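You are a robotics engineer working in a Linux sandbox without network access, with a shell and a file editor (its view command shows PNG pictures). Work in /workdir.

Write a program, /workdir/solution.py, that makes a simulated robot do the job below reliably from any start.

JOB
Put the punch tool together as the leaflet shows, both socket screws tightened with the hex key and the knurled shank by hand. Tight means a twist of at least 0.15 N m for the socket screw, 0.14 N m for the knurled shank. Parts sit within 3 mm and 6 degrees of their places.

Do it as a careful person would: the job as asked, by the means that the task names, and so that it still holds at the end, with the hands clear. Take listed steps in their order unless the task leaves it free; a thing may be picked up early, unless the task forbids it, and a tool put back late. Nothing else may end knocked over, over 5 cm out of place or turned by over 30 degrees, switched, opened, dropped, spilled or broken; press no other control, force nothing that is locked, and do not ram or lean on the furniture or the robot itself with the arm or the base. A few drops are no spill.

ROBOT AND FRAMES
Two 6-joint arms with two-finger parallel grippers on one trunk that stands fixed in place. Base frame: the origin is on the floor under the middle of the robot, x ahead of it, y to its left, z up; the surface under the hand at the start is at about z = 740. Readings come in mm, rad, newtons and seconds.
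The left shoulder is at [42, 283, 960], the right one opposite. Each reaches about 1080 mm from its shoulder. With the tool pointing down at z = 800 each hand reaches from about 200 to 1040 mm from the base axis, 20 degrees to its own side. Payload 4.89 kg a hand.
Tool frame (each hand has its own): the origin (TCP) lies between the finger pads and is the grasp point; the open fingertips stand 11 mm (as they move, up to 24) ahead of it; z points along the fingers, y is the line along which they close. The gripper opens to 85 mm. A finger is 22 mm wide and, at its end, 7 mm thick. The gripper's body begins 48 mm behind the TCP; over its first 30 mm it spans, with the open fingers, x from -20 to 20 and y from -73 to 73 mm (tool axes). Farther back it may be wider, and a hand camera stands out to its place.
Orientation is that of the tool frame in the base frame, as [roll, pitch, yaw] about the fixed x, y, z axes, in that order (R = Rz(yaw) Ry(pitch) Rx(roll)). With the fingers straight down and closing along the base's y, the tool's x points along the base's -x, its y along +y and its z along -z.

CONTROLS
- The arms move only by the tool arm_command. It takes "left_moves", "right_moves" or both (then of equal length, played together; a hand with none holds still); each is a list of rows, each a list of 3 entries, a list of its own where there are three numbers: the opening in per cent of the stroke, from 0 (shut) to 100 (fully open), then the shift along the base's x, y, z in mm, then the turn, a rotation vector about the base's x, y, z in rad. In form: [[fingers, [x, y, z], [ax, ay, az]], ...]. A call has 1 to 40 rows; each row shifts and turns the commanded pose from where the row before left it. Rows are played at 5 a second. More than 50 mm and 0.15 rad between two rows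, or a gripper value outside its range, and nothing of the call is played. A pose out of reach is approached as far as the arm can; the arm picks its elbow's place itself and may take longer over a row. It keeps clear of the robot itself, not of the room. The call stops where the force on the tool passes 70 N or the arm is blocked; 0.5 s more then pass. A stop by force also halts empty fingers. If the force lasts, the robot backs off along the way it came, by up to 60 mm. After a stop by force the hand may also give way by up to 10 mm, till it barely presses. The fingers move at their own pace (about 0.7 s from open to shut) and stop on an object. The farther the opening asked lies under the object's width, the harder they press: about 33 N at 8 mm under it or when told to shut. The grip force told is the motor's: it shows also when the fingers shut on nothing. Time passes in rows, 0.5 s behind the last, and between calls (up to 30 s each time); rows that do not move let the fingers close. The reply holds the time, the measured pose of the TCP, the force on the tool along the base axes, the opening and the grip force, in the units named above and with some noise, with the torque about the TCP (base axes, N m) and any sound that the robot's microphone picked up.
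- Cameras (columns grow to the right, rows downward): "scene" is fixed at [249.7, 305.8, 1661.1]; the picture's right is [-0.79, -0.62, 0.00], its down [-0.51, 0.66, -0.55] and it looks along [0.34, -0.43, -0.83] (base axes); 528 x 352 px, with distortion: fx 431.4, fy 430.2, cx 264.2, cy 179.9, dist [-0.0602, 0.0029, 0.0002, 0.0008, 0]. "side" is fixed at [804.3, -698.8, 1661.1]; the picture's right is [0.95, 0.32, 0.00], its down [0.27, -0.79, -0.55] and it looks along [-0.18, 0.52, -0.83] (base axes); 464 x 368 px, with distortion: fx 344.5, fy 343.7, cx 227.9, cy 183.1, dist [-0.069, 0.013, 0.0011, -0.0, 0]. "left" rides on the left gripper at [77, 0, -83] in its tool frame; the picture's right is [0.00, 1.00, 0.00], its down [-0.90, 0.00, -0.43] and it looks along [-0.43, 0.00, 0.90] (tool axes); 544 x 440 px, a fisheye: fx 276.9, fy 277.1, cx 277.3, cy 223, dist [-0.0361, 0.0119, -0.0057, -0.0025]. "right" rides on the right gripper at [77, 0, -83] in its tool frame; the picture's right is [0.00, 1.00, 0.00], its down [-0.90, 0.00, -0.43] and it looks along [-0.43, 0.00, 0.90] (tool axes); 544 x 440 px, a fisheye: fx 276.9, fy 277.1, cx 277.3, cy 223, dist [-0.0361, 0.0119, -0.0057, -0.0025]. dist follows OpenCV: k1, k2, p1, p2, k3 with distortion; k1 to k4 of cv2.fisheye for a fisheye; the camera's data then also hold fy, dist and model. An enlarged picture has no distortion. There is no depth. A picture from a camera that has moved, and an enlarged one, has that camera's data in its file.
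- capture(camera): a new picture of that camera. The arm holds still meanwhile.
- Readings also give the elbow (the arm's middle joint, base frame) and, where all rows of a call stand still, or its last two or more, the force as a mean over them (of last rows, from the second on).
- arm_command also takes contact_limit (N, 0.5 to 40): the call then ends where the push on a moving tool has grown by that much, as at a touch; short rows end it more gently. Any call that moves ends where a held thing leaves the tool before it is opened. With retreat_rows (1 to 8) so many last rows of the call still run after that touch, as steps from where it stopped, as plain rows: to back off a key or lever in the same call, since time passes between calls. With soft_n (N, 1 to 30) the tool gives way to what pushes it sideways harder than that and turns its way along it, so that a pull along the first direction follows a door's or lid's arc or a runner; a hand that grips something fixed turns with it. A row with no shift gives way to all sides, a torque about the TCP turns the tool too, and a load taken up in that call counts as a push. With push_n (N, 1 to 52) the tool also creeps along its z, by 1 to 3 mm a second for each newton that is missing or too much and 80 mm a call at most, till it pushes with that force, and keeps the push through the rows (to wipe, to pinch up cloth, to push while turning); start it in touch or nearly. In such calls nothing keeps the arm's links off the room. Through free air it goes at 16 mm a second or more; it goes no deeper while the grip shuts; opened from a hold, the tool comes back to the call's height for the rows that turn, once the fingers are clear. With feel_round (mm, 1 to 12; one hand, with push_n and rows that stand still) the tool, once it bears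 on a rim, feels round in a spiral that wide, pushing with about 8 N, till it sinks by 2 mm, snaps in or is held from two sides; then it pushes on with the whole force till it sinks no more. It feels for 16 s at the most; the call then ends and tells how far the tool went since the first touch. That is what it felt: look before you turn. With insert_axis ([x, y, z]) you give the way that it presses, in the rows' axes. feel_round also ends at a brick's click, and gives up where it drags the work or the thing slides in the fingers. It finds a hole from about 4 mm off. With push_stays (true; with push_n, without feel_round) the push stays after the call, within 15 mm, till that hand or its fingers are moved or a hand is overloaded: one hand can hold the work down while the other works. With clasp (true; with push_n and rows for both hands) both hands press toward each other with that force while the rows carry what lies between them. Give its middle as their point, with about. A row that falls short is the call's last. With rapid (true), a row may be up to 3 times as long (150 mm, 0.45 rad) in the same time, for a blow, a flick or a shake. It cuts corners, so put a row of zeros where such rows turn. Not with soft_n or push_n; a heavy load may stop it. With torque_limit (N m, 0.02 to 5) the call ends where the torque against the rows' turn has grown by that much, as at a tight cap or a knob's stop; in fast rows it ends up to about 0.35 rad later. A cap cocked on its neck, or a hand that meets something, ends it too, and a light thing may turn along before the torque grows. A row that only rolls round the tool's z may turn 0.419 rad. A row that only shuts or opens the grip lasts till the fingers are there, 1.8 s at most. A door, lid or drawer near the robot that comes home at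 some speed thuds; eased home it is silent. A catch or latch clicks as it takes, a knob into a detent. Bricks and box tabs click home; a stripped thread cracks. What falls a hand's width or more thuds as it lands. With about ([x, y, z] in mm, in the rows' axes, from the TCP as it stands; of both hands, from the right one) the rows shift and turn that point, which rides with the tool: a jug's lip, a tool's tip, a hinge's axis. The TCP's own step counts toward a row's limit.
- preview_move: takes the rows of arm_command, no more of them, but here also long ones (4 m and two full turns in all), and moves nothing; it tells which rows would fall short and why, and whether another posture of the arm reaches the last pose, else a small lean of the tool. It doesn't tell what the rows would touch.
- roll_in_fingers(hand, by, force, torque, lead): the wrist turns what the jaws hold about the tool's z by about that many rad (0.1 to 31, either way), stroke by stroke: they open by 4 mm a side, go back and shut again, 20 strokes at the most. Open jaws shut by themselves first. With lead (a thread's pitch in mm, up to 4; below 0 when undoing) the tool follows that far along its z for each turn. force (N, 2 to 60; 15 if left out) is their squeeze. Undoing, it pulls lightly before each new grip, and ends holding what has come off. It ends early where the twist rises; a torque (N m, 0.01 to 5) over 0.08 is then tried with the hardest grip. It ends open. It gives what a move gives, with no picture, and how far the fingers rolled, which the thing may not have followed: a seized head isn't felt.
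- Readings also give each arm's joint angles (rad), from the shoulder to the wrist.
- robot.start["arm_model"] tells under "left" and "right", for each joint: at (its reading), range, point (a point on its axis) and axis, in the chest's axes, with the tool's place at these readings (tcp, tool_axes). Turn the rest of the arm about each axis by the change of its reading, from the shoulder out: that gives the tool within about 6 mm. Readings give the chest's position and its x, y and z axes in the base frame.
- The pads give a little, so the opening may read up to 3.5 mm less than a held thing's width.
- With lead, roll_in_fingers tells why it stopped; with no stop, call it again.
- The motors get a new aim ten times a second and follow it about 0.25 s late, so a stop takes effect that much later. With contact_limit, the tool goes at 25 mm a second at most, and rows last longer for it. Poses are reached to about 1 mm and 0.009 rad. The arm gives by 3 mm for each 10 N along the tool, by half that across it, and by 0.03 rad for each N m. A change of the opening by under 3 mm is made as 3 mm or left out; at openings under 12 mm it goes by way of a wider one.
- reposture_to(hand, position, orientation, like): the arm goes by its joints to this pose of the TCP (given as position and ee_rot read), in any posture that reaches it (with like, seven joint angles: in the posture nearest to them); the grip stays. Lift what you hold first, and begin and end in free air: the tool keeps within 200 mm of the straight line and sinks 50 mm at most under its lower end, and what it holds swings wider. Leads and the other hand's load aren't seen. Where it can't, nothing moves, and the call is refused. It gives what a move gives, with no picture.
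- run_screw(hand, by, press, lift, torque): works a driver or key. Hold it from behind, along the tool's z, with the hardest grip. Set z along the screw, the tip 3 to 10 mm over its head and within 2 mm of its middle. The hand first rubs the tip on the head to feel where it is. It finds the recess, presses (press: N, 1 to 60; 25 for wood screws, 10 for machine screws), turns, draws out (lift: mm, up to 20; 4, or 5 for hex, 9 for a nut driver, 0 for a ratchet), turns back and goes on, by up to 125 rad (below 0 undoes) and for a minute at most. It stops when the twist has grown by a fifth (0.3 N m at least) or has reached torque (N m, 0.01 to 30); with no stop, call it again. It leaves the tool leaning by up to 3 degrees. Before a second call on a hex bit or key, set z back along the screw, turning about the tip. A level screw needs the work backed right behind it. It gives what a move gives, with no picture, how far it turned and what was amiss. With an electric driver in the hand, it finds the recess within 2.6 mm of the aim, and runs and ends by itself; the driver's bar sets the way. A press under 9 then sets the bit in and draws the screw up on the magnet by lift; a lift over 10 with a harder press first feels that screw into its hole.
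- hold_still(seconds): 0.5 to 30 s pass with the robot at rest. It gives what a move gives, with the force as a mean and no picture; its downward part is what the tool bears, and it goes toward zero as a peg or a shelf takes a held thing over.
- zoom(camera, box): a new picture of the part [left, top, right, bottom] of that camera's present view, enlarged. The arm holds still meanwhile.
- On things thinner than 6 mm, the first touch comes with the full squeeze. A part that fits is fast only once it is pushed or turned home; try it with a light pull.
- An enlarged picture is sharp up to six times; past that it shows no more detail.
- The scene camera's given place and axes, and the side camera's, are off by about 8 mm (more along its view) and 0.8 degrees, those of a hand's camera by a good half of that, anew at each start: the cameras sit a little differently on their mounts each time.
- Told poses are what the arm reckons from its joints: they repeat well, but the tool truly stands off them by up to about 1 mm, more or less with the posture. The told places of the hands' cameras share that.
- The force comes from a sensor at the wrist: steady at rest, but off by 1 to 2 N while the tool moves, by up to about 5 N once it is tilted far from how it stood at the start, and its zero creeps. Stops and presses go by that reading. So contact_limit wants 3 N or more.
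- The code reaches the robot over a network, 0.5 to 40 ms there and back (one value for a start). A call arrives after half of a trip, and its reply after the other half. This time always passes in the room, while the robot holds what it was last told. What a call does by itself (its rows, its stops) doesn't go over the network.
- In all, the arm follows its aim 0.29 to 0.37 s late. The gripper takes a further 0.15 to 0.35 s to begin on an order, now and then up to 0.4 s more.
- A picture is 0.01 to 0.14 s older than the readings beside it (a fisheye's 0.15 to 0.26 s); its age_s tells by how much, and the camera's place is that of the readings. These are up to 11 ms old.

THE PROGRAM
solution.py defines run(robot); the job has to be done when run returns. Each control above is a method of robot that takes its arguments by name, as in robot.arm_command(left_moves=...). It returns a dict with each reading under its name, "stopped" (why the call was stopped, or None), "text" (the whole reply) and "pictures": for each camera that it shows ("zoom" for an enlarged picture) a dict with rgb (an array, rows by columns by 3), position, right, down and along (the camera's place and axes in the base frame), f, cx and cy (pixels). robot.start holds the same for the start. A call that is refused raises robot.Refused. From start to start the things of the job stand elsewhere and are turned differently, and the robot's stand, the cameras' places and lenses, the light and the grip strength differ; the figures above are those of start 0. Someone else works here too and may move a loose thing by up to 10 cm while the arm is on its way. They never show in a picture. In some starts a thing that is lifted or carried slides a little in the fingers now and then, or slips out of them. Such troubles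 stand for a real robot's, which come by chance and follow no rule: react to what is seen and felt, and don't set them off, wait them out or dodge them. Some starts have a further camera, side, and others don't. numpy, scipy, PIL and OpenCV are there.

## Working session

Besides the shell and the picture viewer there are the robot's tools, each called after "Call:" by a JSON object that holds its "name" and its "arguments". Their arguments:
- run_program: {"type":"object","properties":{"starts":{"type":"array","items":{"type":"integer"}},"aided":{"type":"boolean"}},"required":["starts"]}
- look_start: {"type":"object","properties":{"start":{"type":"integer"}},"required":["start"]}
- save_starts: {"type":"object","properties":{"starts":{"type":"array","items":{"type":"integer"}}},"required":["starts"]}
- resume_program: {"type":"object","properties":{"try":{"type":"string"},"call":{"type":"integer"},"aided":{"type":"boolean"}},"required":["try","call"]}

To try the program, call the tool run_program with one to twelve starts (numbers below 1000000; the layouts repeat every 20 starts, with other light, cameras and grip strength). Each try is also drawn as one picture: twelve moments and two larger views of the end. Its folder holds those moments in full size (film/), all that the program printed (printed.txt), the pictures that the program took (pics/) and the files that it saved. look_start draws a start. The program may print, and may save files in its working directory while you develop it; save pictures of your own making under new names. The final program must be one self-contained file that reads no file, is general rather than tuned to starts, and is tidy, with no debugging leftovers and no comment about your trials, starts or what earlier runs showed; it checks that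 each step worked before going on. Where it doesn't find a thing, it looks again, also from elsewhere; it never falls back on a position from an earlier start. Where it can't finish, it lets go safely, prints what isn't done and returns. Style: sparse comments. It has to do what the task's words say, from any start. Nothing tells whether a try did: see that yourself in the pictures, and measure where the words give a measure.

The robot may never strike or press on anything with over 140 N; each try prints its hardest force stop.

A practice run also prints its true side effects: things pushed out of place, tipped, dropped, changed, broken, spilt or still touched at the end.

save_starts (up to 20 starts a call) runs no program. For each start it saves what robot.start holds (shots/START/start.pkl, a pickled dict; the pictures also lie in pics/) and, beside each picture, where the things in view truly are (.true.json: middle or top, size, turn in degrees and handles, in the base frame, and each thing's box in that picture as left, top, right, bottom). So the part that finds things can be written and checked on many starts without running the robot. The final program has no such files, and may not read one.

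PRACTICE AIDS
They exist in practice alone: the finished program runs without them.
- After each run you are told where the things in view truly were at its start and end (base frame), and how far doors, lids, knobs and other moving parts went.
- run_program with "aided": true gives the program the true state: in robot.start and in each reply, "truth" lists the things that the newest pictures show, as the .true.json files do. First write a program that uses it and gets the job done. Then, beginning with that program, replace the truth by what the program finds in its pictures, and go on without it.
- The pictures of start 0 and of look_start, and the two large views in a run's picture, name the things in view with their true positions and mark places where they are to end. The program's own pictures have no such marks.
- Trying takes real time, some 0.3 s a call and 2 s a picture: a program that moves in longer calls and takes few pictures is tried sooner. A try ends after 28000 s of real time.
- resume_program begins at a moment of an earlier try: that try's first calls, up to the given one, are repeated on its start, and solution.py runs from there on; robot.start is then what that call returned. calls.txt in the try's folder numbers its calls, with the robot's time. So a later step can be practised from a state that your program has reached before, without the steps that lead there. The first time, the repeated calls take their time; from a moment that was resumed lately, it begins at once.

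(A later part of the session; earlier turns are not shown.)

```bash
cd /workdir && cat src/g_handling.py
```

```text
# ---------------------------------------------------------------- looking and handling

TURNS = steps(-PI, PI, PI / 12) + PI / 24


def grasps(thing):
    """The ways to take the thing: (drawback, the tool's pose, the width between the pads)."""
    shape, at = thing
    (width, tips, grab), axis = GRIPS[shape], at[:3, 2]
    if axis[2] >= 0.8:
        turns = TURNS if shape.round else (0, PI) if shape is KEY else (-PI / 2, PI / 2)
        heights = [tips] if shape.round or shape is KEY else [tips, grab]
        for turn, height in itertools.product(turns, heights):
            yield 0.1 * (height - tips), at @ downward(Z * (height + fingertip(width)), turn), width
        slants = {0.5: 1.5} if shape.round else {}
    else:
        slants = {0.77: 0, 0.92: 0.5, 1.25: 2, PI / 2: 2, 1.9: 2.2} if thing.lying else {2.36: 0}
    if shape is KEY:
        width = 2 * KEY.solids[0].radius
    sides = [frame(0 * Z, axis, up)[:3, 0] for up in ([Z] if thing.lying else map(heading, TURNS[::2]))]
    for (slant, drawback), side, flip in itertools.product(slants.items(), sides, (1, -1)):
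        s, c = np.sin(slant), np.cos(slant)
        along, across = -axis * c - side * s, axis * s - side * c
        inset = min(width / 2 - 1.3, 11) / (s + abs(c))
        for edge in (np.sign(c),) if abs(c) > 0.1 else (-1, 0, 1):
            place = apply(at, Z * grab) - across * edge * (11 - inset) - along * (fingertip(width) - inset)
            yield drawback, frame(place, along, flip * across), width
    length = shape.size[2]
    if thing.lying and length < 55:
        for edge, flip, lift in itertools.product((-6, 0, 6), (1, -1), (0, 3)):
            across = flip * np.cross(axis, sides[0])
            place = thing.middle + across * edge + sides[0] * (fingertip(length) - shape.solids[0].radius + lift)
            yield 3 + lift / 5, frame(place, -sides[0], across), length


def plumb(tool, held, point):
    """The pose near this one at which the held thing stands upright on the point."""
    return frame(point, Z, (tool @ held.at)[:3, 0]) @ inv(held.at)


def vantage(point, yaw, height, tilt=0.0, offset=15.0):
    return pose(point, Z * yaw) @ pose(turn=Y * tilt) @ downward(0 * Z) @ pose((offset, 0, -height))


class Hands:
    """Moves the arms over the bench, finds things, takes them and lets them go."""

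    def __init__(self, robot):
        readings = dict(robot.start)
        self.arms = [Arm(robot, side, readings) for side in HANDS]
        self.bench, self.clue = Bench(), None
        self.random, self.misses = np.random.default_rng(0), 0

    def other(self, arm):
        return self.arms[arm is self.arms[0]]

    def arm_for(self, point):
        return self.arms[int(point[1] < self.bench.base[1, 3] + 30)]

    def apart(self, arm, angles):
        """The gap between the arm in this posture and the other as it stands."""
        other = self.other(arm)
        (mine, radii), (its, more) = arm.bulk(angles), other.bulk(other.read('joint angles'))
        return (norm(mine[:, None] - its, axis=2) - radii[:, None] - more).min()

    def reaches(self, arm, tool):
        angles = arm.posture(tool)
        if angles is None:
            return False
        spine = arm.spine(angles)
        return spine[:, 2].min() > TABLE + 95 and self.bench.gap(spine, most=80) > 60

    def best(self, arm, options):
        """Of (merit, tool pose, ...), the best that the arm can reach."""
        return next((o[1:] for o in sorted(options, key=lambda o: -o[0]) if self.reaches(arm, o[1])), None)

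    def route(self, arm, goal, opening):
        """A way up, across and down to the goal, and the arm's postures on it."""
        points = [gripper(round(o)).skin[::2] for o in (arm.opening, opening)] + ([arm.held.skin] if arm.held else [])
        start = arm.aim
        for shares in ([], [0.5], [0, 1]):
            way = [start, *(downward(start[:3, 3] * (1 - k) + goal[:3, 3] * k) for k in shares), goal]
            level = self.bench.level(np.vstack(points), densely(way))
            path = [raised(T, max(0, level - T[2, 3])) for T in way] + [goal]
            postures = arm.follow(path, arm.read('joint angles'))
            if postures:
                return path, postures
        raise Trouble(f'the {arm.side} arm finds no way to {goal[:3, 3].round()}')

    def travel(self, arm, goal, opening=None):
        """Goes through free air; an empty hand changes to the opening once it is clear."""
        for attempt in range(3):
            path, postures = self.route(arm, goal, arm.opening if opening is None else opening)
            other = self.other(arm)
            crowded = attempt == 2 or min(self.apart(arm, angles) for angles in postures[1:]) < 20
            if crowded and not other.held and not np.allclose(goal, self.parking(arm)):
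                self.park(other)
            if opening is not None and opening != arm.asked:
                if path[0][2, 3] > arm.place[2] + 3:
                    arm.move(path[0])
                arm.asked = opening
            arm.move(*path, pause=1, rest=3)
            if arm.is_at(goal):
                return
        raise Trouble(f'the {arm.side} arm does not get to {goal[:3, 3].round()}')

    @staticmethod
    def parking(arm):
        return downward((430, 450 * arm.sign, 1020))

    def park(self, arm):
        if not arm.is_at(self.parking(arm)):
            self.travel(arm, self.parking(arm))

    def watch(self, arm, point):
        """Points the arm's camera at the work from the side."""
        stands = []
        for distance, azimuth in itertools.product((350, 430), (2.1, 1.7, 2.5)):
            side = heading(arm.sign * azimuth)
            eye = np.r_[(point + distance * side)[:2], TABLE + 250]
            stands.append(frame(eye, point - eye, np.cross(side, Z)) @ inv(arm.camera))
        if any(arm.is_at(tool) for tool in stands):
            return
        for tool in stands:
            if self.reaches(arm, tool) and self.apart(arm, arm.posture(tool)) > 25:
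                self.travel(arm, tool, 85)
                return

    def view_from(self, arm, tool, *zoom):
        self.travel(arm, raised(tool, max(0, self.bench.level(gripper(85).skin, [tool]) - tool[2, 3])), 85)
        return arm.picture(*zoom)

    def overview(self, shift=0):
        views = []
        for arm, lanes in zip(self.arms[::-1], ((-170, -420), (90, 330))):
            stations = [(460, 0.1), (610, 0.05), (740, -0.12)]
            for y, (x, tilt) in zip(np.repeat(lanes, 3), stations + stations[::-1]):
                place = (x - 0.4 * abs(shift), y + shift * arm.sign, TABLE + 230)
                views.append(self.view_from(arm, pose(place, Y * tilt) @ downward(0 * Z)))
        return views

    def calibrate(self, arm, rough):
        """Measures how the camera sits on this hand; returns the base's pose as the hand finds it."""
        views = [self.view_from(arm, vantage(apply(rough, 28 * Z), *how), apply(rough, 28 * Z), 100)
                 for how in ((1.5, 130, 0, 55), (0, 120, -0.55, 30), (0, 120, 0.45, 30), (-1.5, 130, 0, 55))]
        at, score = refine(BASE, rough, views, [8, 8, 5, 0.002, 0.002, 0.03], 7, mount=arm.calibration.mount)
        if score < 0.4:
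            raise Trouble('the base does not show clearly')
        return pose(at[:3, 3], Z * bearing(at[:3, 0]))

    def find_base(self, views, span):
        for arm in self.arms:
            arm.calibration.mount[:] = 0
            arm.calibration.wood = wood_in([v for v in views if v.calibration is arm.calibration])
        at = self.bench.locate(Survey(views, 3), BASE, self.bench.top, span)[1].at
        found = []
        for arm in self.arms:
            self.park(self.other(arm))
            found.append(self.calibrate(arm, found[0] if found else at))
        middle = np.mean(found, 0)
        at = pose((*middle[:2, 3], TABLE), Z * bearing(middle[:3, 0]))
        for arm, own in zip(self.arms, found):
            arm.calibration.bias = at[:3, 3] - own[:3, 3]
            arm.aim = arm.tool
        self.bench.fixed[BASE] = Thing(BASE, at)

    def look_around(self):
        try:
            self.find_base([self.view_from(arm, downward((620, 200 * arm.sign - 60, 1000))) for arm in self.arms], 1.0)
        except Trouble:
            self.find_base(self.overview(), 2 * PI)
        for shift in (0, 80, -60):
            self.bench.loose = []
            self.bench.furnish(self.overview(shift))
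            if all(shape in self.bench.fixed for shape in (RACK, STAND, LEAFLET)):
                break

    def look_again(self, effort):
        """Searches for the missing parts: about the clue, then all over the bench."""
        bench, views = self.bench, []
        if self.clue is not None:
            arm, point = self.arm_for(self.clue), np.r_[self.clue[:2], TABLE]
            tools = [vantage(point, yaw + 0.3 * np.sin(effort), 160, offset=-30) for yaw in (-2.1, -0.7, 0.7, 2.1)]
            views = [self.view_from(arm, tool) for tool in tools if self.reaches(arm, tool)]
            area, within = cv2.intersectConvexConvex(bench.top, rectangle(point - 170, point + 170))
            if views and area > 0 and effort == 0:
                bench.spot(views, within)
        if bench.missing():
            if effort > 1:
                bench.loose = []
            bench.spot(views + self.overview((0, 80, -60)[effort % 3]), bench.top)

    def sight(self, arm, tool, thing):
        """The share of the thing that the hand's camera would see from there."""
        return arm.lens_at(tool).shows(thing.dots, self.bench.things(thing)).mean()

    def whim(self, size):
        """Varies a choice after misses, so that a failing way is not repeated."""
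        return size * self.random.random() * min(self.misses, 4) / 2

    def close_views(self, arm, thing):
        """Two enlarged views from sides on which nothing hides the thing."""
        height = 80 + (thing.skin[:, 2].max() - thing.middle[2]) + 20 * (not thing.shape.round)
        tools = [vantage(thing.middle, yaw, height) for yaw in 0.8 * np.arange(-3, 4)]
        shown = [self.sight(arm, tool, thing) for tool in tools]
        for first in sorted(range(5), key=lambda i: 0.08 * abs(i - 2) + self.whim(0.3) - shown[i] - shown[i + 2]):
            two = sorted(tools[first:first + 3:2], key=lambda tool: norm(turn_between(arm.tool, tool)))
            if all(self.reaches(arm, tool) for tool in two):
                return [self.view_from(arm, tool, thing.middle, norm(thing.shape.size) / 2 + 10) for tool in two]
        return []

    def plan_grasp(self, arm, thing):
        options = []
        for drawback, tool, width in grasps(thing):
            drawback += 0.2 * norm(turn_between(downward(0 * Z), tool))
            for margin in (14, 7, 4):
                room = min(self.bench.room(tool, opening, thing) for opening in (width, width + margin))
                if room > 0:
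                    merit = room + self.sight(arm, tool, thing) + self.whim(1.0)
                    options.append((merit - 4 / margin - drawback, tool, width, margin))
                if room > 1.6:
                    break
        return self.best(arm, options)

    def pick(self, arm, thing, tool, width, margin):
        """Takes the thing; False if it is not between the fingers after all."""
        shape = thing.shape
        depth = max(thing.skin[:, 2].max() + 10, TABLE + 55) - apply(tool, gripper(round(width)).skin)[:, 2].min()
        self.travel(arm, raised(tool, depth), width + margin)
        if arm.move(tool, step=5, contact_limit=5):
            arm.shift(1.2 * Z)
        if arm.place[2] < tool[2, 3] + 3.5:
            view = arm.picture(apply(tool, Z * fingertip(width)), 40 if shape.round else 70)
            at, score = search(*thing, [view], [1, 1, 0.3, 0.01, 0.01, 0.01], self.bench.things(thing))
            hidden = self.sight(arm, tool, thing) < 0.4
            if hidden or score > 0.22:
                at = thing.at if hidden else at
                aside = tool[:3, 1] @ (apply(at @ inv(thing.at) @ tool, 18 * Z) - apply(arm.tool, 18 * Z))
                if abs(aside) > 0.8:
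                    arm.shift(aside * tool[:3, 1])
                arm.grip(0)
                if abs(arm.opening - width) < 2 + 0.06 * width:
                    off = apply(inv(arm.tool) @ at @ inv(thing.at) @ tool, 18 * Z) - 18 * Z
                    arm.held, arm.gripped = Thing(shape, pose(off * (X + Z)) @ inv(tool) @ thing.at), arm.opening
                    self.bench.loose.remove(thing)
                    arm.shift(Z * (50 if shape is KEY else 25), step=6)
                    return True
                arm.grip(max(width, arm.opening) + margin)
        arm.shift(Z * depth, step=10)
        return False

    def drag(self, arm, thing):
        """Draws a thing out of a tight spot, with the shut fingertips on top of it."""
        bench, skin = self.bench, thing.skin
        way = max(map(heading, TURNS), key=lambda way: sum(bench.gap(skin + k * way, thing) for k in (5, 15, 30)))
        top = skin[skin[:, 2] > skin[:, 2].max() - 1].mean(0) + Z * fingertip(0)
        tools = [(downward(top + k * way, turn), 0.1 * abs(turn) + 0.1 * k) for turn in TURNS for k in (-3, 1, 5)]
        found = self.best(arm, [(room - cost, tool) for tool, cost in tools if (room := bench.room(tool, 0, thing)) > 0])
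        if found is None:
            raise Trouble(f'there is no room to take the {thing.shape.name}')
        self.travel(arm, raised(found[0], 15), 0)
        arm.move(raised(found[0], -3), step=4, contact_limit=4)
        arm.shift(25 * way, step=3, push_n=4)
        arm.shift(40 * Z, step=10)

    def fetch(self, shape):
        """Finds such a part and takes it; returns the arm that holds it."""
        bench, effort = self.bench, 0
        for self.misses in range(8):
            if shape in bench.missing():
                self.look_again(effort)
                effort += 1
            choice = [t for t in bench.loose if t.shape is shape]
            if not choice:
                continue
            thing = max(choice, key=lambda t: bench.gap(t.skin, t) + 100 * t.at[2, 2])
            arm = self.arm_for(thing.middle)
            self.watch(self.other(arm), apply(bench.base, 50 * Z))
            self.clue = thing.middle
            if bench.identify(thing, self.close_views(arm, thing)):
                grasp = self.plan_grasp(arm, thing)
                if grasp is None:
                    self.drag(arm, thing)
                elif self.pick(arm, thing, *grasp):
                    return arm
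                bench.loose.remove(thing)
                effort = 0
        raise Stuck(f'no {shape.name} could be found and taken')

    def shortfall(self, arm, tool, most):
        """How far above this pose the fingers have to stop, and their room there."""
        threaded = [t for t in self.bench.fitted if t.shape is PILLAR and norm((t.at - tool @ arm.held.at)[:2, 3]) < 4]
        for short in np.arange(0, most + 0.1, 1.5):
            room = min(self.bench.room(raised(tool, short), arm.opening + more, *threaded) for more in (0, 10))
            if room > 0:
                return short, room
        return None

    def plan_placing(self, arm, targets, most):
        """The tool's best pose, if any, that puts the load at one of the targets."""
        shape, hold = arm.held
        hold = frame(hold[:3, 3], hold[:3, 2], Z) if shape.round else hold
        options = []
        for target in targets:
            tool = target @ inv(hold)
            fits = self.shortfall(arm, tool, most)
            if fits:
                awkward = 0.3 * norm(turn_between(downward(0 * Z, -0.55 * arm.sign), tool)) + 2 * max(0, tool[1, 2] * arm.sign)
                options.append((fits[1] - 0.15 * fits[0] - awkward, tool))
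        found = self.best(arm, options)
        return found and found[0]

    def release(self, arm):
        arm.held = None
        arm.grip(arm.opening + 10)
        arm.shift(30 * Z, step=8)

    def set_down(self, arm):
        """Puts the load on a free spot: upright if the grip allows it, else lying."""
        shape, hold = arm.held
        spot = self.bench.free_spot(arm.place) * (X + Y)
        for rest in resting(shape)[int(shape.round and hold[2, 2] > -0.55):2]:
            rest = pose(-apply(rest, shape.middle) * (X + Y)) @ rest
            turns = arm.sign * np.arange(1.5, 2.5, 0.3) if Thing(shape, rest).lying else TURNS
            tool = self.plan_placing(arm, [pose(spot, Z * turn) @ rest for turn in turns], 6)
            if tool is not None:
                self.travel(arm, raised(tool, 25))
                arm.move(raised(tool, -8), step=4, contact_limit=4)
                self.bench.loose.append(arm.load)
                return self.release(arm)
        raise Trouble(f'there is no way to put the {shape.name} down')
```

```bash
cd /workdir && cat src/h_job.py src/z_debug.py
```

```text
# ---------------------------------------------------------------- the job

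GIVE = np.array([0.15, 0.15, 0.3])
TIGHT = 0.3
SOCKET_DEPTH = 5.0
SEATED_HEAD = 55.0


class Job(Hands):
    """Puts the parts together."""

    def __init__(self, robot):
        super().__init__(robot)
        self.key_home, self.patience = None, 16

    def gauge(self, arm, mouth):
        """Measures from both hands how the load sits in the fingers, relative to the things at the mouth."""
        load, things = arm.load, self.bench.things()
        slim = load.shape.round or load.shape is KEY
        ball = (apply(load.at, 15 * Z), 48) if slim else (load.middle, 0.55 * load.shape.size[1])
        views = [hand.picture(*ball) for hand in (arm, self.other(arm))]
        views[1].screens += views[0].screens
        marks = [t for t in things if t not in self.bench.loose and t.gap(mouth[None], 100) < 100]
        sinking = [t for t in marks if t.shape is SCREW and t.gap(mouth[None]) < 1]
        for view in views:
            anchor(view, [t for t in marks if t not in sinking], mouth, [load, *sinking])
        roll = 0.04 if load.shape is KEY else 0.015
        for wide in (1, 2.5):
            spread = [2 * wide, 0.6, 2 * wide, roll * wide, 0.04 * wide, 0.015]
            at, score = search(*load, views, spread, things, arm.tool @ pose(10 * Z), 0.15)
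            if score > 0.33:
                break
        if score < 0.22:
            raise Trouble(f'the {load.shape.name} does not show in the fingers')
        if load.shape is KEY:
            handle = Thing(Shape('handle', KEY.solids[1:]), at)
            at, _ = search(BLADE, at, views, [0.2, 0.2, 0.7, 0.005, 0.005, 0.01], [handle, *things], arm.tool, 0.1)
        arm.held.at = inv(arm.tool) @ at

    def hover(self, arm, target, height):
        """Brings the load to this height over the target and measures it there; returns the tool's pose at the target."""
        for _ in range(3):
            self.gauge(arm, target[:3, 3])
            tool = plumb(arm.tool, arm.held, target[:3, 3])
            if not (arm.held.shape.round or arm.held.shape is KEY):
                tool = target @ inv(arm.held.at)
            if arm.is_at(raised(tool, height)):
                break
            arm.move(raised(tool, height), step=10, rest=2)
        return tool

    def lower(self, arm, tool, short):
        """Lowers the load toward the tool's pose, giving way sideways; returns how far it stays above."""
        zero = arm.force
        for limit in (4, 8):
            if not arm.shift(Z * (tool[2, 3] + short - 1.5 - arm.place[2]), step=4, contact_limit=limit):
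                return arm.place[2] - tool[2, 3]
            if arm.place[2] - tool[2, 3] < short + 0.8:
                return arm.place[2] - tool[2, 3]
        for force in (8, 14, 16):
            arm.bear(force, zero)
            if arm.place[2] - tool[2, 3] < short + 0.8:
                break
        left = arm.place[2] - tool[2, 3]
        arm.shift((arm.force - zero) * GIVE * [0.5, 0.5, 1.3])
        return left

    def insert(self, arm, seat, entry):
        """Sets the load into its seat and lets go; returns how proud it stands, or None if the grip does not suit."""
        shape = arm.held.shape
        turns = TURNS if shape.round else (0,) if shape is STRIPPER else (0, PI)
        most = max(0, entry - 6)
        tool = self.plan_placing(arm, [seat @ pose(turn=Z * turn) for turn in turns], most) if arm.held.at[2, 2] < -0.5 else None
        if tool is None:
            return None
        self.travel(arm, raised(tool, entry + 12))
        self.watch(self.other(arm), apply(seat, 40 * Z) if shape is KEY else apply(self.bench.base, 50 * Z))
        for attempt in range(5):
            tool = raised(self.hover(arm, raised(seat, entry), 12), -entry)
            fits = self.shortfall(arm, tool, most)
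            if not fits:
                return None
            aside = 0.9 * heading(2.1 * attempt) * (attempt > 1)
            arm.move(pose(aside) @ raised(tool, entry + 3), step=10, rest=2)
            proud = self.lower(arm, tool, fits[0])
            if proud < entry - (2.5 if attempt < 1 or shape not in PRESS_FITS else 1.3):
                self.release(arm)
                return proud
            arm.shift(12 * Z, step=6, rest=2)
        raise Trouble(f'the {shape.name} does not go in')

    def feel(self, arm, thing, height, along=0.0):
        """Touches the thing's top with the fingertips; returns the tool's pose there if the thing were home."""
        shape = thing.shape
        opening = 19 if shape in (SPRING, BUSH) else 0
        top = apply(thing.at, (15 * (shape is STRIPPER), along, shape.size[2] + fingertip(opening)))
        tools = [(turn, downward(top, turn)) for turn in TURNS[2::3]]
        found = self.best(arm, [(self.bench.room(raised(tool, 2), opening, thing) - 0.2 * abs(turn), tool) for turn, tool in tools])
        if found is None:
            raise Trouble(f'the {shape.name} cannot be reached in its seat')
        self.travel(arm, raised(found[0], height + 8), opening)
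        arm.grip(opening)
        arm.move(raised(found[0], -5), step=4, contact_limit=5)
        return found[0]

    def press(self, arm, thing, height):
        """Presses the thing down until it is home; returns how proud it stands."""
        for attempt in range(1 if thing.shape in THREAD else 6):
            home = self.feel(arm, thing, height, (0, 50, -50)[attempt % 3] * (thing.shape is BAR))[2, 3]
            zero, height = arm.force, arm.place[2] - home
            for force in (12, 18) if thing.shape in THREAD else (20, 30, 38, 45, 52, 52, 52):
                if arm.place[2] - home > 0.8:
                    arm.bear(force, zero)
            if arm.place[2] - home > 1.2 and thing.shape not in THREAD:
                harder = raised(arm.aim, -0.3 * (60 - arm.force[2]))
                arm.move(*(pose(1.2 * heading(turn)) @ harder for turn in np.arange(16) * PI / 4), harder)
            proud = arm.place[2] - home
            arm.shift(Z * (12 + 0.3 * (arm.force - zero)[2]), step=10)
            if proud < 1.2 and not (thing.shape is BAR and attempt % 3):
                break
            height = proud + 5
        return proud

    def fell_into(self, arm, thing, entry):
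        """Whether a part that slipped out over its seat has fallen into it."""
        if norm((arm.place - thing.middle)[:2]) > 40:
            return False
        views, others = self.close_views(arm, thing), self.bench.things()
        heights = np.arange(0, entry, 5) if thing.shape in PRESS_FITS else [0]
        return any(refine(thing.shape, raised(thing.at, up), views, [0.4, 0.4, 2, 0.02, 0.02, 0.01], 3, others)[1] > 0.36 for up in heights)

    def recover(self, trouble):
        """Frees both hands after a mishap; returns the arm that lost its load, if one did."""
        self.patience -= 1
        if self.patience < 0:
            raise Stuck(trouble)
        print(f'Trying again: {trouble}.')
        emptied = None
        for arm in self.arms:
            if arm.held:
                self.put_away(arm)
            elif arm.asked == 0:
                emptied, self.clue = arm, arm.place
                arm.grip(arm.gripped + 10)
                arm.shift(40 * Z, step=10, rest=10)
        return emptied if isinstance(trouble, Dropped) else None

    def fit(self, shape, place, entry):
        thing, proud = Thing(shape, self.bench.base @ pose(place)), None
        trouble = None
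        for _ in range(8):
            try:
                if trouble:
                    arm, trouble = self.recover(trouble), None
                    if arm and self.fell_into(arm, thing, entry):
                        proud = entry
                    arm = arm or self.arm_for(thing.middle)
                if proud is None:
                    arm = self.fetch(shape)
                    proud = self.insert(arm, thing.at, entry)
                if proud is None:
                    self.set_down(arm)
                    continue
                if thing not in self.bench.fitted:
                    self.bench.fitted.append(thing)
                if abs(proud) > 1.2 or shape in PRESS_FITS:
                    proud = self.press(arm, thing, max(proud, 0))
                if abs(proud) < 2.8:
                    return thing
                if proud < 0:
                    self.bench.fitted.remove(thing)
                    proud, self.clue = None, thing.middle
            except Trouble as found:
                trouble = found
        raise trouble or Trouble(f'the {shape.name} does not sit in its place')

    def twist(self, arm):
        """The torque about the held key's shaft, in N m."""
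        return arm.read('ft_torque')[2] + np.cross(arm.place - arm.load.at[:3, 3], arm.force)[2] / 1000

    def stroke(self, arm, screw):
        """Sets the key into the screw and turns it as far as the wrist goes; True once the screw is tight."""
        head = apply(screw.at, Z * SCREW.size[2])
        seated = self.bench.base[2, 3] + SEATED_HEAD
        middle = -arm.posture(downward(head + 130 * Z))[6] * np.sign(arm.model['axis'][6, 2])
        way = [plumb(downward(0 * Z, middle + turn), arm.held, head + 10 * Z) for turn in (-1.4, 0, 1.4, 2.85)]
        if norm(arm.load.at[:2, 3] - head[:2]) > 20:
            self.travel(arm, way[2])
            self.watch(self.other(arm), apply(self.bench.base, 50 * Z))
            way = way[3:]
        arm.move(*way, turn=0.28, rapid=True, rest=3)
        tool = self.hover(arm, pose(head), 10)
        arm.move(raised(tool, 1.5), step=5, rest=2)
        zero, tip = self.twist(arm), (arm.load.at[:3, 3] - arm.place).tolist()
        stopped = arm.play([[0, [0, 0, 0], [0, 0, -0.14]]] * 40, push_n=4, torque_limit=TIGHT, about=tip)
        for _ in range(8 if stopped else 0):
            if self.twist(arm) - zero < TIGHT:
                arm.play([[0, [0, 0, 0], [0, 0, -0.015]]] * 2 + arm.still(2), push_n=6, about=tip)
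        end, twist = arm.load.at[:3, 3], self.twist(arm) - zero
        if stopped:
            arm.play([[0, [0, 0, 0], [0, 0, 0.06]]], about=tip)
        arm.shift(Z * (head[2] + 8 - end[2]), step=5)
        if 3.5 < head[2] - end[2] < 8 and norm((end - head)[:2]) < 2.5:
            screw.at = raised(screw.at, max(end[2] + SOCKET_DEPTH, seated) - head[2])
        return twist > 0.8 * TIGHT and end[2] < seated - 1.5

    def put_away(self, arm):
        if arm.held.shape is not KEY:
            self.set_down(arm)
        elif self.insert(arm, self.key_home, STAND.size[2] - HOLE_FLOOR) is None:
            raise Trouble('the hex key cannot be put back in this grip')
        else:
            self.bench.loose.append(Thing(KEY, self.key_home))

    def tighten(self, screws):
        """Tightens the screws with the hex key, and puts it back."""
        key = next((t for t in self.bench.loose if t.shape is KEY), None)
        if key is None or STAND not in self.bench.fixed:
            raise Trouble('the hex key or its stand was not found')
        self.key_home = pose(apply(self.bench.fixed[STAND].at, Z * HOLE_FLOOR), Z * bearing(key.at[:3, 0]))
        loose, trouble = list(screws), None
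        for _ in range(60):
            try:
                if trouble:
                    _, trouble = self.recover(trouble), None
                arm = next((arm for arm in self.arms if arm.held), None) or self.fetch(KEY)
                hold = arm.held.at
                askew = hold[2, 2] > -0.975 or hold[0, 3] < -14 or norm(apply(hold, 130 * Z) - 4 * Z) > 17
                if askew or not loose:
                    self.put_away(arm)
                    if not loose:
                        return
                elif self.stroke(arm, loose[0]):
                    loose.pop(0)
            except Trouble as found:
                trouble = found
        raise trouble or Trouble('a socket screw does not get tight')

    def screw_on(self, shank):
        """Turns the shank down its stud with the fingers."""
        arm = min(self.arms, key=lambda arm: norm(arm.place - shank.middle))
        width, tips, _ = GRIPS[SHANK]
        home = Thing(SHANK, raised(shank.at, -THREAD[SHANK]))
        for _ in range(3):
            tool = downward(apply(shank.at, Z * (tips + fingertip(width))))
            self.travel(arm, raised(tool, 30), width + 12)
            arm.move(tool, step=5, contact_limit=5)
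            tight = any('torque' in (arm.call('roll_in_fingers', hand=arm.side, by=12, force=20, torque=TIGHT, lead=1.5)['stopped'] or '')
                        for _ in range(3))
            self.release(arm)
            proud = -self.feel(arm, home, THREAD[SHANK])[2, 3] + arm.place[2]
            arm.shift(30 * Z, step=10)
            if tight and abs(proud) < 2.5:
                return
            shank.at = raised(home.at, proud)
        raise Trouble('the knurled shank does not get tight')

    def finish(self):
        """Lets go of whatever is held and takes the hands away."""
        for action in (lambda arm: arm.held and self.put_away(arm), self.park):
            for arm in self.arms:
                try:
                    action(arm)
                except Trouble as trouble:
                    print(f'While clearing away: {trouble}.')


def run(robot):
    job, done = Job(robot), 0
    try:
        job.look_around()
        for shape, place, entry in STEPS:
            thing = job.fit(shape, place, entry)
            screws = [t for t in job.bench.fitted if t.shape is SCREW]
            if shape is SCREW and len(screws) == KIT.count(SCREW):
                job.tighten(screws)
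            if shape is SHANK:
                job.screw_on(thing)
            done += 1
        print('The punch tool is put together.')
    except (Trouble, Stuck) as trouble:
        print(f'Stopped: {trouble}. Not done: {", ".join(shape.name for shape, _, _ in STEPS[done:])}.')
    job.finish()


# ---- debug wrappers (not part of the final file)
import os,pickle,time,traceback
cv2.setNumThreads(1)
np.set_printoptions(precision=1,suppress=True,linewidth=200)
LOG=open('log.txt','w');_G={'t':0,'n':0,'pic':0}
def log(*a): print('%4d #%d'%(_G['t'],_G['n']),*a,file=LOG,flush=True)
def show(T): return '%s z%s'%(T[:3,3].round(1),np.array2string(T[:3,2],precision=3))
def _fmt(v):
    if isinstance(v,Thing): return f'<{v.shape.name} {show(v.at)}>'
    if isinstance(v,Shape): return v.name
    if isinstance(v,Arm): return v.side
    if isinstance(v,View): return 'v'
    if isinstance(v,np.ndarray): return show(v) if v.shape==(4,4) else str(v.round(1)) if v.size<8 else 'arr'
    if isinstance(v,(float,np.floating)): return '%.2f'%v
    if isinstance(v,(list,tuple)): return '('+', '.join(map(_fmt,v[:4]))+')'
    return str(v)[:100]
def _wrap(cls,name,pre=False):
    f=getattr(cls,name)
    def g(self,*a,**k):
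        if pre: log('>'+name,*map(_fmt,a))
        try: r=f(self,*a,**k)
        except Trouble as e:
            log('!'+name,e);raise
        log(name,*([] if pre else map(_fmt,a)),'=',_fmt(r));return r
    setattr(cls,name,g)
for _n in ('calibrate','plan_grasp','plan_placing','lower','insert','press','fell_into','stroke','pick'): _wrap(Job,_n)
for _n in ('fit','look_again','set_down','recover','tighten','screw_on','park','drag'): _wrap(Job,_n,True)
def _overlay(tag,views,things):
    ims=[]
    if not views: return
    for v in views:
        im=(255*(v.rgb[:,:,::-1]/255.)**.7).astype(np.uint8)
        for sh,T in things:
            for u in v.trace(sh,T,())[1]: im[int(u[1]+.5),int(u[0]+.5)]=(0,255,0)
        ims.append(cv2.resize(im,(544,544)) if im.shape[:2]!=(544,544) else im)
    cv2.imwrite('o%04d_%s.jpg'%(_G['n'],tag.replace(' ','_')),np.hstack(ims),[cv2.IMWRITE_JPEG_QUALITY,92])
_call=Arm.call
def call(self,control,**k):
    _G['n']+=1;rows=k.get(self.side+'_moves')
    try: return _call(self,control,**k)
    finally:
        _G['t']=self.readings['time_s'];st=self.readings.get('stopped') or ''
        if control not in ('zoom','capture'):
            log('    .',self.side[0],control[:4],len(rows or ()),{a:b for a,b in k.items() if a in ('push_n','contact_limit')} or '',self.place,'F',self.force,'Tz %.2f'%self.read('ft_torque')[2],'op',self.opening,st[:110])
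            for l in self.readings['text'].split('\n'):
                if l and not l.startswith(('left_','right_','chest','time_s','left joints','right joints','stops so far','Played','played')) and not (st and st[:20] in l) and 'mean' not in l: log('    TEXT',l[:300])
Arm.call=call
_search=search
def search(shape,start,views,*a,**k):
    r=_search(shape,start,views,*a,**k);_G['last']=(views,shape,r[0])
    if views and views[0].fisheye is None: log('   search',shape.name,len(views),'d',r[0][:3,3]-start[:3,3],'a %.3f s %.2f'%(angle_between(r[0][:3,2],start[:3,2]),r[1]))
    return r
_anchor=anchor
def anchor(view,things,point,*a):
    c=view.centre.copy();s=_anchor(view,things,point,*a);log('   anchor',(view.centre-c)/view.scale(point),'%.2f'%s);return s
_gauge=Job.gauge
def gauge(self,arm,mouth):
    try: _gauge(self,arm,mouth);log('gauge',_fmt(arm.held))
    finally:
        v,sh,T=_G['last'];_overlay('gauge '+sh.name,v,[(sh,T)]+[t for t in self.bench.things() if t.gap(mouth[None])<12])
Job.gauge=gauge
_examine=Bench.examine
def examine(self,thing,views):
    s=_examine(self,thing,views);log('examine',_fmt(thing),'%.2f'%s);_overlay('exam '+thing.shape.name,views,[thing]);return s
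Bench.examine=examine
_small=Bench.spot_small
def spot_small(self,views,within):
    old=list(self.loose);_small(self,views,within)
    log('spotted',*[_fmt(t) for t in self.loose if t not in old and (len(old)>4 or t.at[2,2]<.9)],'missing',[s.name for s in self.missing()])
    pickle.dump({'fixed':[(t.shape.name,t.at) for t in self.fixed.values()],'loose':[(t.shape.name,t.at) for t in self.loose],'fitted':[(t.shape.name,t.at) for t in self.fitted],'top':self.top,
                 'cal':{a.side:vars(a.calibration) for a in _G['job'].arms}},open('bench%04d.pkl'%_G['n'],'wb'))
Bench.spot_small=spot_small
_init=Job.__init__
def init(self,robot): _init(self,robot);_G['job']=self
Job.__init__=init
_finish=Job.finish
def finish(self):
    _finish(self)
    if not self.bench.fitted: return
    p=apply(self.bench.base,65*Z);vs=[]
    for a in self.arms: self.watch(a,p);vs.append(a.picture(p,115))
    out=[]
    for t in self.bench.fitted:
        if t.shape is SHANK:
            T,s=refine(*t,vs,[.5,.5,3,.02,.02,.01],4,self.bench.things(t));out.append('shank %s %.2f knurl %.0f/%.0f'%(show(inv(self.bench.base)@T),s,knurl_showing(T,vs),knurl_showing(Thing(SHANK,T).reversed().at,vs)))
    log('FINAL',*out,'base',self.bench.base[:3,3],'cpu %.0f'%time.process_time());_overlay('final',vs,[])
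Job.finish=finish
_run=run
def run(robot):
    try: _run(robot)
    except Exception:
        log('CRASH',traceback.format_exc());raise
```

```bash
cd /workdir && cat src/e_bench.py src/d_survey.py
```

```text
# ---------------------------------------------------------------- the bench

def knurl_showing(at, views):
    """How rough the shank looks where its knurl should be."""
    total = 0.0
    for view in views:
        facing = bearing(apply(inv(at), view.eye))
        arc = [13.5 * heading(facing + turn) + 28 * Z for turn in steps(-0.9, 0.9, 0.04)]
        total += abs(np.diff(sample(view.rgb, view.project(apply(at, arc))).sum(-1, dtype=float), 2)).mean()
    return total


class Bench:
    """What is known about the things on the bench."""
    CELL, CORNER, CELLS = 10, np.array([0, -1000]), (130, 200)

    def __init__(self):
        self.fixed, self.loose, self.fitted, self.phantoms = {}, [], [], []
        self.top = rectangle((240, -800), (1040, 660))

    @property
    def base(self):
        return self.fixed[BASE].at

    def things(self, *without):
        return [t for t in [*self.fixed.values(), *self.fitted, *self.loose] if t not in without]

    def missing(self):
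        known = [t.shape for t in self.loose + self.fitted]
        return [shape for shape in dict.fromkeys(KIT) if known.count(shape) < KIT.count(shape)]

    def match(self, thing, views):
        """Fits a roughly placed thing to the whole views that show it best; returns its score."""
        others = self.things(thing)
        shown = {v: v.shows(thing.dots, others).mean() for v in sorted(views, key=lambda v: norm(v.eye - thing.middle))[:7]}
        views = sorted(shown, key=lambda v: -shown[v] * v.scale(thing.middle))[:4]
        if thing.lying:
            thing.at, score = search(*thing, views, [2.5, 2.5, 4, 0.15, 0.15, 0.01], others, thing.axes, 0.6)
        elif thing.shape.round:
            thing.at, score = refine(*thing, views, [2, 2, 1, 0.03, 0.03, 0.01], 2.5, others, slack=0.6)
        else:
            thing.at, score = refine(*thing, views, [3, 3, 0.3, 0.002, 0.002, 0.05], 4, others, slack=0.6)
        return score * min(1.0, 0.3 + shown[views[0]])

    def locate(self, survey, shape, within, span=1.0):
        """The best (score, thing) of a fixture."""
        found = survey.find(shape, pose(Z * TABLE), within, 2, span)
        return max(((rough * self.match(thing, survey.views), thing) for rough, thing in found), key=lambda f: f[0])

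    def furnish(self, views):
        """Finds the fixtures and the parts."""
        survey = Survey(views, 3)
        self.top = survey.top(self.top)
        sheet = Thing(SHEET, survey.find(MARGIN, pose(Z * TABLE), self.top, span=1.0)[0][1].at)
        if self.match(sheet, views) > 0.35:
            self.fixed[LEAFLET] = Thing(LEAFLET, sheet.at)
        score, rack = self.locate(survey, RACK, self.top)
        if score > 0.12:
            self.fixed[RACK] = rack
        self.spot_large(survey, self.top)
        for shape, carried in ((STAND, [KEY]), (TRESTLE, [BAR, HEAD])):
            places = [t.at[:3, 3] for t in self.loose if t.shape in carried and t.at[2, 3] > TABLE + 8]
            if places and shape not in self.fixed:
                within = rectangle(np.mean(places, 0) - 12, np.mean(places, 0) + 12)
                self.fixed[shape] = self.locate(survey, shape, within, 0.3)[1]
        self.spot_small(views, self.top)

    def admit(self, guesses, least):
        """Takes the best guesses for missing parts that are not in each other's way."""
        for score, thing in sorted(guesses, key=lambda g: -g[0]):
            if any(p.shape is thing.shape and norm(p.middle - thing.middle) < 6 for p in self.phantoms):
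                score *= 0.6
            if score > least and thing.shape in self.missing() and not self.clashes(thing):
                self.loose.append(thing)

    def clashes(self, thing):
        return any(t.gap(thing.skin, hollow=not t.shape.round) < -3.5 or norm(t.middle - thing.middle) < 9
                   for t in self.things())

    def guesses(self, survey, shape, rest, within, count=3):
        found = survey.find(shape, rest, within, count, PI if shape in (BAR, HEAD) else 2 * PI)
        found += [(rough, thing.reversed()) for rough, thing in found[:2] if shape is STRIPPER or shape is PUNCH and thing.lying]
        return [(rough * self.match(thing, survey.views), thing) for rough, thing in found
                if rough > 0.4 and norm(thing.middle[:2]) < 1010 and self.gap(thing.middle[None]) > 0]

    def spot_large(self, survey, within):
        guesses = []
        usual = [(KEY, pose(Z * HOLE_FLOOR)), (BAR, pose(Z * 20)), (HEAD, pose(Z * 20)), (STRIPPER, pose())]
        fallen = [(KEY, pose(Z * 3, X * 1.525)), (BAR, pose()), (HEAD, pose()), (STRIPPER, turned_about(3 * X, -0.409 * Y))]
        for rests, least in ((usual, 0.5), (fallen, 0.35)):
            for shape, rest in rests:
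                if shape in self.missing():
                    guesses += self.guesses(survey, shape, raised(rest, TABLE), within, 2)
            self.admit(guesses, least)

    def in_rack(self, views):
        """Guesses for the parts that may stand in the rack's holes."""
        for shape, socket in itertools.product(self.missing(), RACK.holes if RACK in self.fixed else ()):
            if shape.round and 0 < socket.radius - shape.solids[0].radius < 2:
                thing = Thing(shape, self.fixed[RACK].at @ pose((*socket.at[:2, 3], HOLE_FLOOR)))
                yield 1.5 * self.match(thing, views) - 0.22, thing

    def spot_small(self, views, within):
        """Looks in the rack, on the bench's top, on the wooden fixtures, and last on the plates."""
        guesses = list(self.in_rack(views))
        self.admit(guesses, 0.29)

        def look(floors, ways, count, under=None):
            shapes = [shape for shape in self.missing() if shape.round]
            if shapes:
                survey = Survey(views, 2, [t for t in self.things(under) if t.shape.colour or not under])
                for (floor, outline), shape, way in itertools.product(floors, shapes, ways):
                    found = self.guesses(survey, shape, resting(shape, floor)[way], outline, count)
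                    doubt = 0.6 if under and under.shape.colour == shape.colour else 1
                    guesses.extend((doubt * score, thing) for score, thing in found)

        for way in range(3):
            look([(TABLE, within)], [way], 4)
            self.admit(guesses, 0.42)
        flat = [t for t in self.things() if not t.shape.round and t.shape not in (LEAFLET, KEY)]
        for wooden in (True, False):
            for under in (t for t in flat if wooden == (t.shape.colour is None)):
                faces = [apply(under.at, skin) for skin in under.shape.skins]
                floors = [(face[:, 2].max(), cv2.convexHull(np.float32(face[:, :2]))) for face in faces]
                look([f for f in floors if cv2.intersectConvexConvex(f[1], within)[0] > 0], [0, 1], 2, under)
            self.admit(guesses, 0.19)

    def spot(self, views, within):
        self.spot_large(Survey(views, 3), within)
        self.spot_small(views, within)

    def examine(self, thing, views):
        """Fits a loose part to close views; returns its score."""
        shape, others = thing.shape, self.things(thing)
        spread = [2, 2, 5, 0.12, 0.12, 0.01] if thing.lying else [2, 2, 1, 0.03, 0.03, 0.03]
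        spread = spread if shape.round or shape is KEY else [2, 2, 1, 0.01, 0.01, 0.02]
        ways = [thing, thing.reversed()] if shape in (SCREW, PUNCH, BUSH, SHANK, STRIPPER) else [thing]
        fits = [search(*way, views, spread, others, thing.axes) for way in ways]
        thing.at, score = max(fits, key=lambda fit: fit[1] * (knurl_showing(fit[0], views) if shape is SHANK else 1))
        return score

    def identify(self, thing, views):
        """Whether the thing is what it was taken for. If not, it is renamed or forgotten."""
        alike = LOOKALIKES.get(thing.shape)
        rival = alike and Thing(alike, thing.axes @ pose(-alike.middle))
        score = self.examine(thing, views)
        if rival and score < 0.48 and self.examine(rival, views) > max(score + 0.04, 0.38):
            self.loose = [t for t in self.loose if t.shape is not alike and t is not thing]
            self.loose += [rival] * (alike in self.missing())
        elif score < 0.3:
            self.loose.remove(thing)
        else:
            return True
        self.phantoms.append(thing)
        return False

    def cell(self, points):
        return tuple(np.clip((points[:, :2] - self.CORNER) / self.CELL, 0, np.array(self.CELLS) - 1).astype(int).T)

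    def relief(self):
        """The height of the things over each cell."""
        heights = np.full(self.CELLS, TABLE)
        for skin in (thing.skin for thing in self.things()):
            np.maximum.at(heights, self.cell(skin), skin[:, 2])
        return heights

    def level(self, points, poses):
        """The tool's least height at which these points of it clear everything, even a stray upright part."""
        heights = np.maximum(cv2.dilate(self.relief(), np.ones((5, 5))), TABLE + 50) + 15
        return max(T[2, 3] + (heights[self.cell(p)] - p[:, 2]).max() for T in poses for p in [apply(T, points)])

    def gap(self, points, *without, most=30.0):
        """How near the points come to the things, or to the walls behind the bench."""
        walls = (self.top.max((0, 1)) + [40, 70] - points[:, :2]).min()
        return min([walls, most] + [t.gap(points, most) for t in self.things(*without)])

    def room(self, tool, opening, *without):
        """From 0 to 2, how much room the gripper has there; below 0 where it has too little."""
        skins = gripper(round(opening)).skins
        fingers, body = apply(tool, np.vstack(skins[:4])), apply(tool, np.vstack(skins[4:]))
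        near = (self.gap(fingers, *without, most=6) - 0.4) / 5.6
        if near < 0 or fingers[:, 2].min() < TABLE - 1:
            return -1.0
        far = (min(self.gap(np.vstack([body, body[::3] + 50 * Z]), *without), body[:, 2].min() - TABLE) - 4) / 26
        return np.sqrt(near) + np.sqrt(far) if far > 0 else -1.0

    def free_spot(self, near):
        """A point of the bench's top with room around it."""
        free = cv2.fillConvexPoly(np.zeros(self.CELLS, np.uint8), np.int32((self.top - self.CORNER) / self.CELL)[..., ::-1].copy(), 1)
        room = cv2.distanceTransform(free * (self.relief() < TABLE + 1), cv2.DIST_L2, 3) * self.CELL
        spots = (np.moveaxis(np.indices(self.CELLS), 0, -1) + 0.5) * self.CELL + self.CORNER
        worth = np.minimum(room, 125) - 0.15 * norm(spots - near[:2], axis=2) - 0.3 * abs(spots[..., 0] - 520)
        return np.r_[spots[np.unravel_index(worth.argmax(), self.CELLS)], TABLE]


def wood_in(views):
    """The chroma of the bench, which fills most of these whole views."""
    values = np.vstack([chroma(blur(v.rgb, 1))[v.uncovered() > 0][::7] for v in views])
    warmth = values.sum(1)
    return np.median(values[warmth > np.percentile(warmth, 80) - 0.2], 0)


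class Survey:
    """Joins whole views into maps of level planes, without the known things, and finds shapes in them."""

    def __init__(self, views, cell, known=()):
        self.views, self.cell, self.maps = views, cell, {}
        self.free = [v.uncovered(known) for v in views]

    def flatten(self, view, free, grid, height):
        """The cells that the view covers, its weighted layers there, and last the weight."""
        eye = view.eye
        low, high = ((eye[:2] + side * 1.3 * (eye[2] - height) - grid[0, 0]) / self.cell for side in (-1, 1))
        part = tuple(slice(int(np.clip(a, 0, n - 9)), int(np.clip(b, 9, n))) for a, b, n in zip(low, high, grid.shape))
        spots = grid[part]
        pixels = view.project(np.dstack([spots, np.full(spots.shape[:2], height)]))
        slant = norm(spots - eye[:2], axis=2) / (eye[2] - height)
        weight = np.float32(np.maximum(2 * blur(sample(free, pixels), 2) - 1, 0) / (0.3 + slant ** 2) ** 2)
        rgb = sample(blur(view.rgb, self.cell / 3.5), pixels)
        weight[rgb[..., 1] > 235] *= 0.1
        layers = np.dstack([edge_field(rgb, 0.5), chroma(rgb) - view.calibration.wood, np.ones_like(weight)])
        return part, layers * weight[..., None]

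    def at(self, height, within):
        """On a level plane: the cells' places, the edge field, the chroma relative to wood, and what is seen."""
        key = 2 * round(height / 2), within.tobytes()
        if key not in self.maps:
            low, high = within.min((0, 1)) - 60, within.max((0, 1)) + 60
            grid = np.moveaxis(np.mgrid[low[0]:high[0]:self.cell, low[1]:high[1]:self.cell], 0, -1)
            total = np.zeros(grid.shape[:2] + (5,), np.float32)
            for view, free in zip(self.views, self.free):
                part, layers = self.flatten(view, free, grid, key[0])
                total[part] += layers
            self.maps = {key: [grid, *np.split(total / (total[..., 4:] + 0.01), [2, 4], -1)]}
        return self.maps[key]

    def top(self, within):
        """The outline of the bench's top, 25 mm in from its edges."""
        grid, _, colour, seen = self.at(TABLE, within)
        wood = (tint('wood', colour) * seen[..., 0] > 0.7).astype(np.uint8)
        wood = cv2.erode(cv2.medianBlur(wood, 5), np.ones((int(50 / self.cell) | 1,) * 2))
        _, labels, sizes, _ = cv2.connectedComponentsWithStats(wood)
        return cv2.convexHull(grid[labels == 1 + sizes[1:, cv2.CC_STAT_AREA].argmax()].astype(np.float32))

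    def template(self, shape, rest, half):
        """The shape from straight above: its edges, its body against its surround, and their height."""
        back = inv(rest)
        points, tangents, weights = shape.outline(apply(back, Z * 1e5))
        points, tangents = apply(rest, points), unit((tangents @ rest[:3, :3].T)[:, :2])
        spots = (np.moveaxis(np.indices((2 * half + 1,) * 2), 0, -1) - half) * self.cell
        top = points[:, 2].max()
        body = np.min([shape.distance(apply(back, np.dstack([spots, np.full(spots.shape[:2], z)])), not shape.round)
                       for z in top - np.arange(0.5, 20, 2)], 0) < 0
        ring = (cv2.dilate(body.astype(np.uint8), np.ones((int(13 / self.cell) | 1,) * 2)) > 0) & ~body
        lying = shape.round and abs(rest[2, 2]) < 0.7
        weights = weights * (lying | (points[:, 2] > top - 14))
        height = apply(rest, shape.middle)[2] if lying else weights @ points[:, 2] / weights.sum()
        contrast = np.float32(body / body.sum() - 0.7 * ring / ring.sum())
        return points[:, :2], tangents, weights / weights.sum(), contrast, height

    def find(self, shape, rest, within, count=1, span=2 * PI):
        """The likeliest (score, thing) of a shape that rests so, anywhere within an outline."""
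        rest = pose(-apply(rest, shape.middle) * (X + Y)) @ rest
        reach = norm(apply(rest, shape.skin)[:, :2], axis=1).max()
        half = int(reach / self.cell) + 6
        points, tangents, weights, body, height = self.template(shape, rest, half)
        grid, field, colour, _ = self.at(height, within)
        layers = np.dstack([blur(field, 0.8), tint(shape.colour, colour) if shape.colour else 0 * field[..., 0]])
        layers = cv2.copyMakeBorder(layers, *[half] * 4, cv2.BORDER_CONSTANT)
        best, best_yaw = np.zeros((2, *grid.shape[:2]))
        standing = shape.round and abs(rest[2, 2]) > 0.99
        for yaw in [0] if standing else steps(-span / 2, span / 2, 2.5 * self.cell / reach):
            R = pose(turn=Z * yaw)[:2, :2]
            kernel = np.zeros(body.shape + (3,), np.float32)
            i, j = np.round(points @ R.T / self.cell + half).astype(int).T
            np.add.at(kernel[..., :2], (i, j), doubled(tangents @ R.T) * [1, -1] * weights[:, None])
            kernel[..., 2] = cv2.warpAffine(body, cv2.getRotationMatrix2D((half, half), np.degrees(yaw), 1), body.shape)
            score = cv2.matchTemplate(layers, kernel, cv2.TM_CCORR)
            best_yaw[score > best] = yaw
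            best = np.maximum(best, score)
        best *= cv2.fillConvexPoly(0 * best, ((within - grid[0, 0]) / self.cell)[..., ::-1].astype(np.int32), 1)
        found = []
        for _ in range(count):
            cell = np.unravel_index(best.argmax(), best.shape)
            found.append((best[cell], Thing(shape, pose((*grid[cell], 0), Z * best_yaw[cell]) @ rest)))
            cv2.circle(best, (int(cell[1]), int(cell[0])), int(max(0.7 * reach, 12) / self.cell), -1, -1)
        return found


def resting(shape, floor=TABLE):
    """The ways in which a part can rest on a level surface: upright, lying, upside down."""
    upright = pose(Z * floor)
    if not shape.round:
        return [upright]
    first, last = shape.solids[0], shape.solids[-1]
    span = last.low if last.radius > first.radius else last.high - first.high * (first is not last)
    lying = pose(turn=Y * (PI / 2 - np.arctan2(last.radius - first.radius, span)))
    lying[2, 3] = floor - apply(lying, shape.skin)[:, 2].min()
    return [upright, lying, pose(Z * (floor + shape.size[2]), Y * PI)]
```

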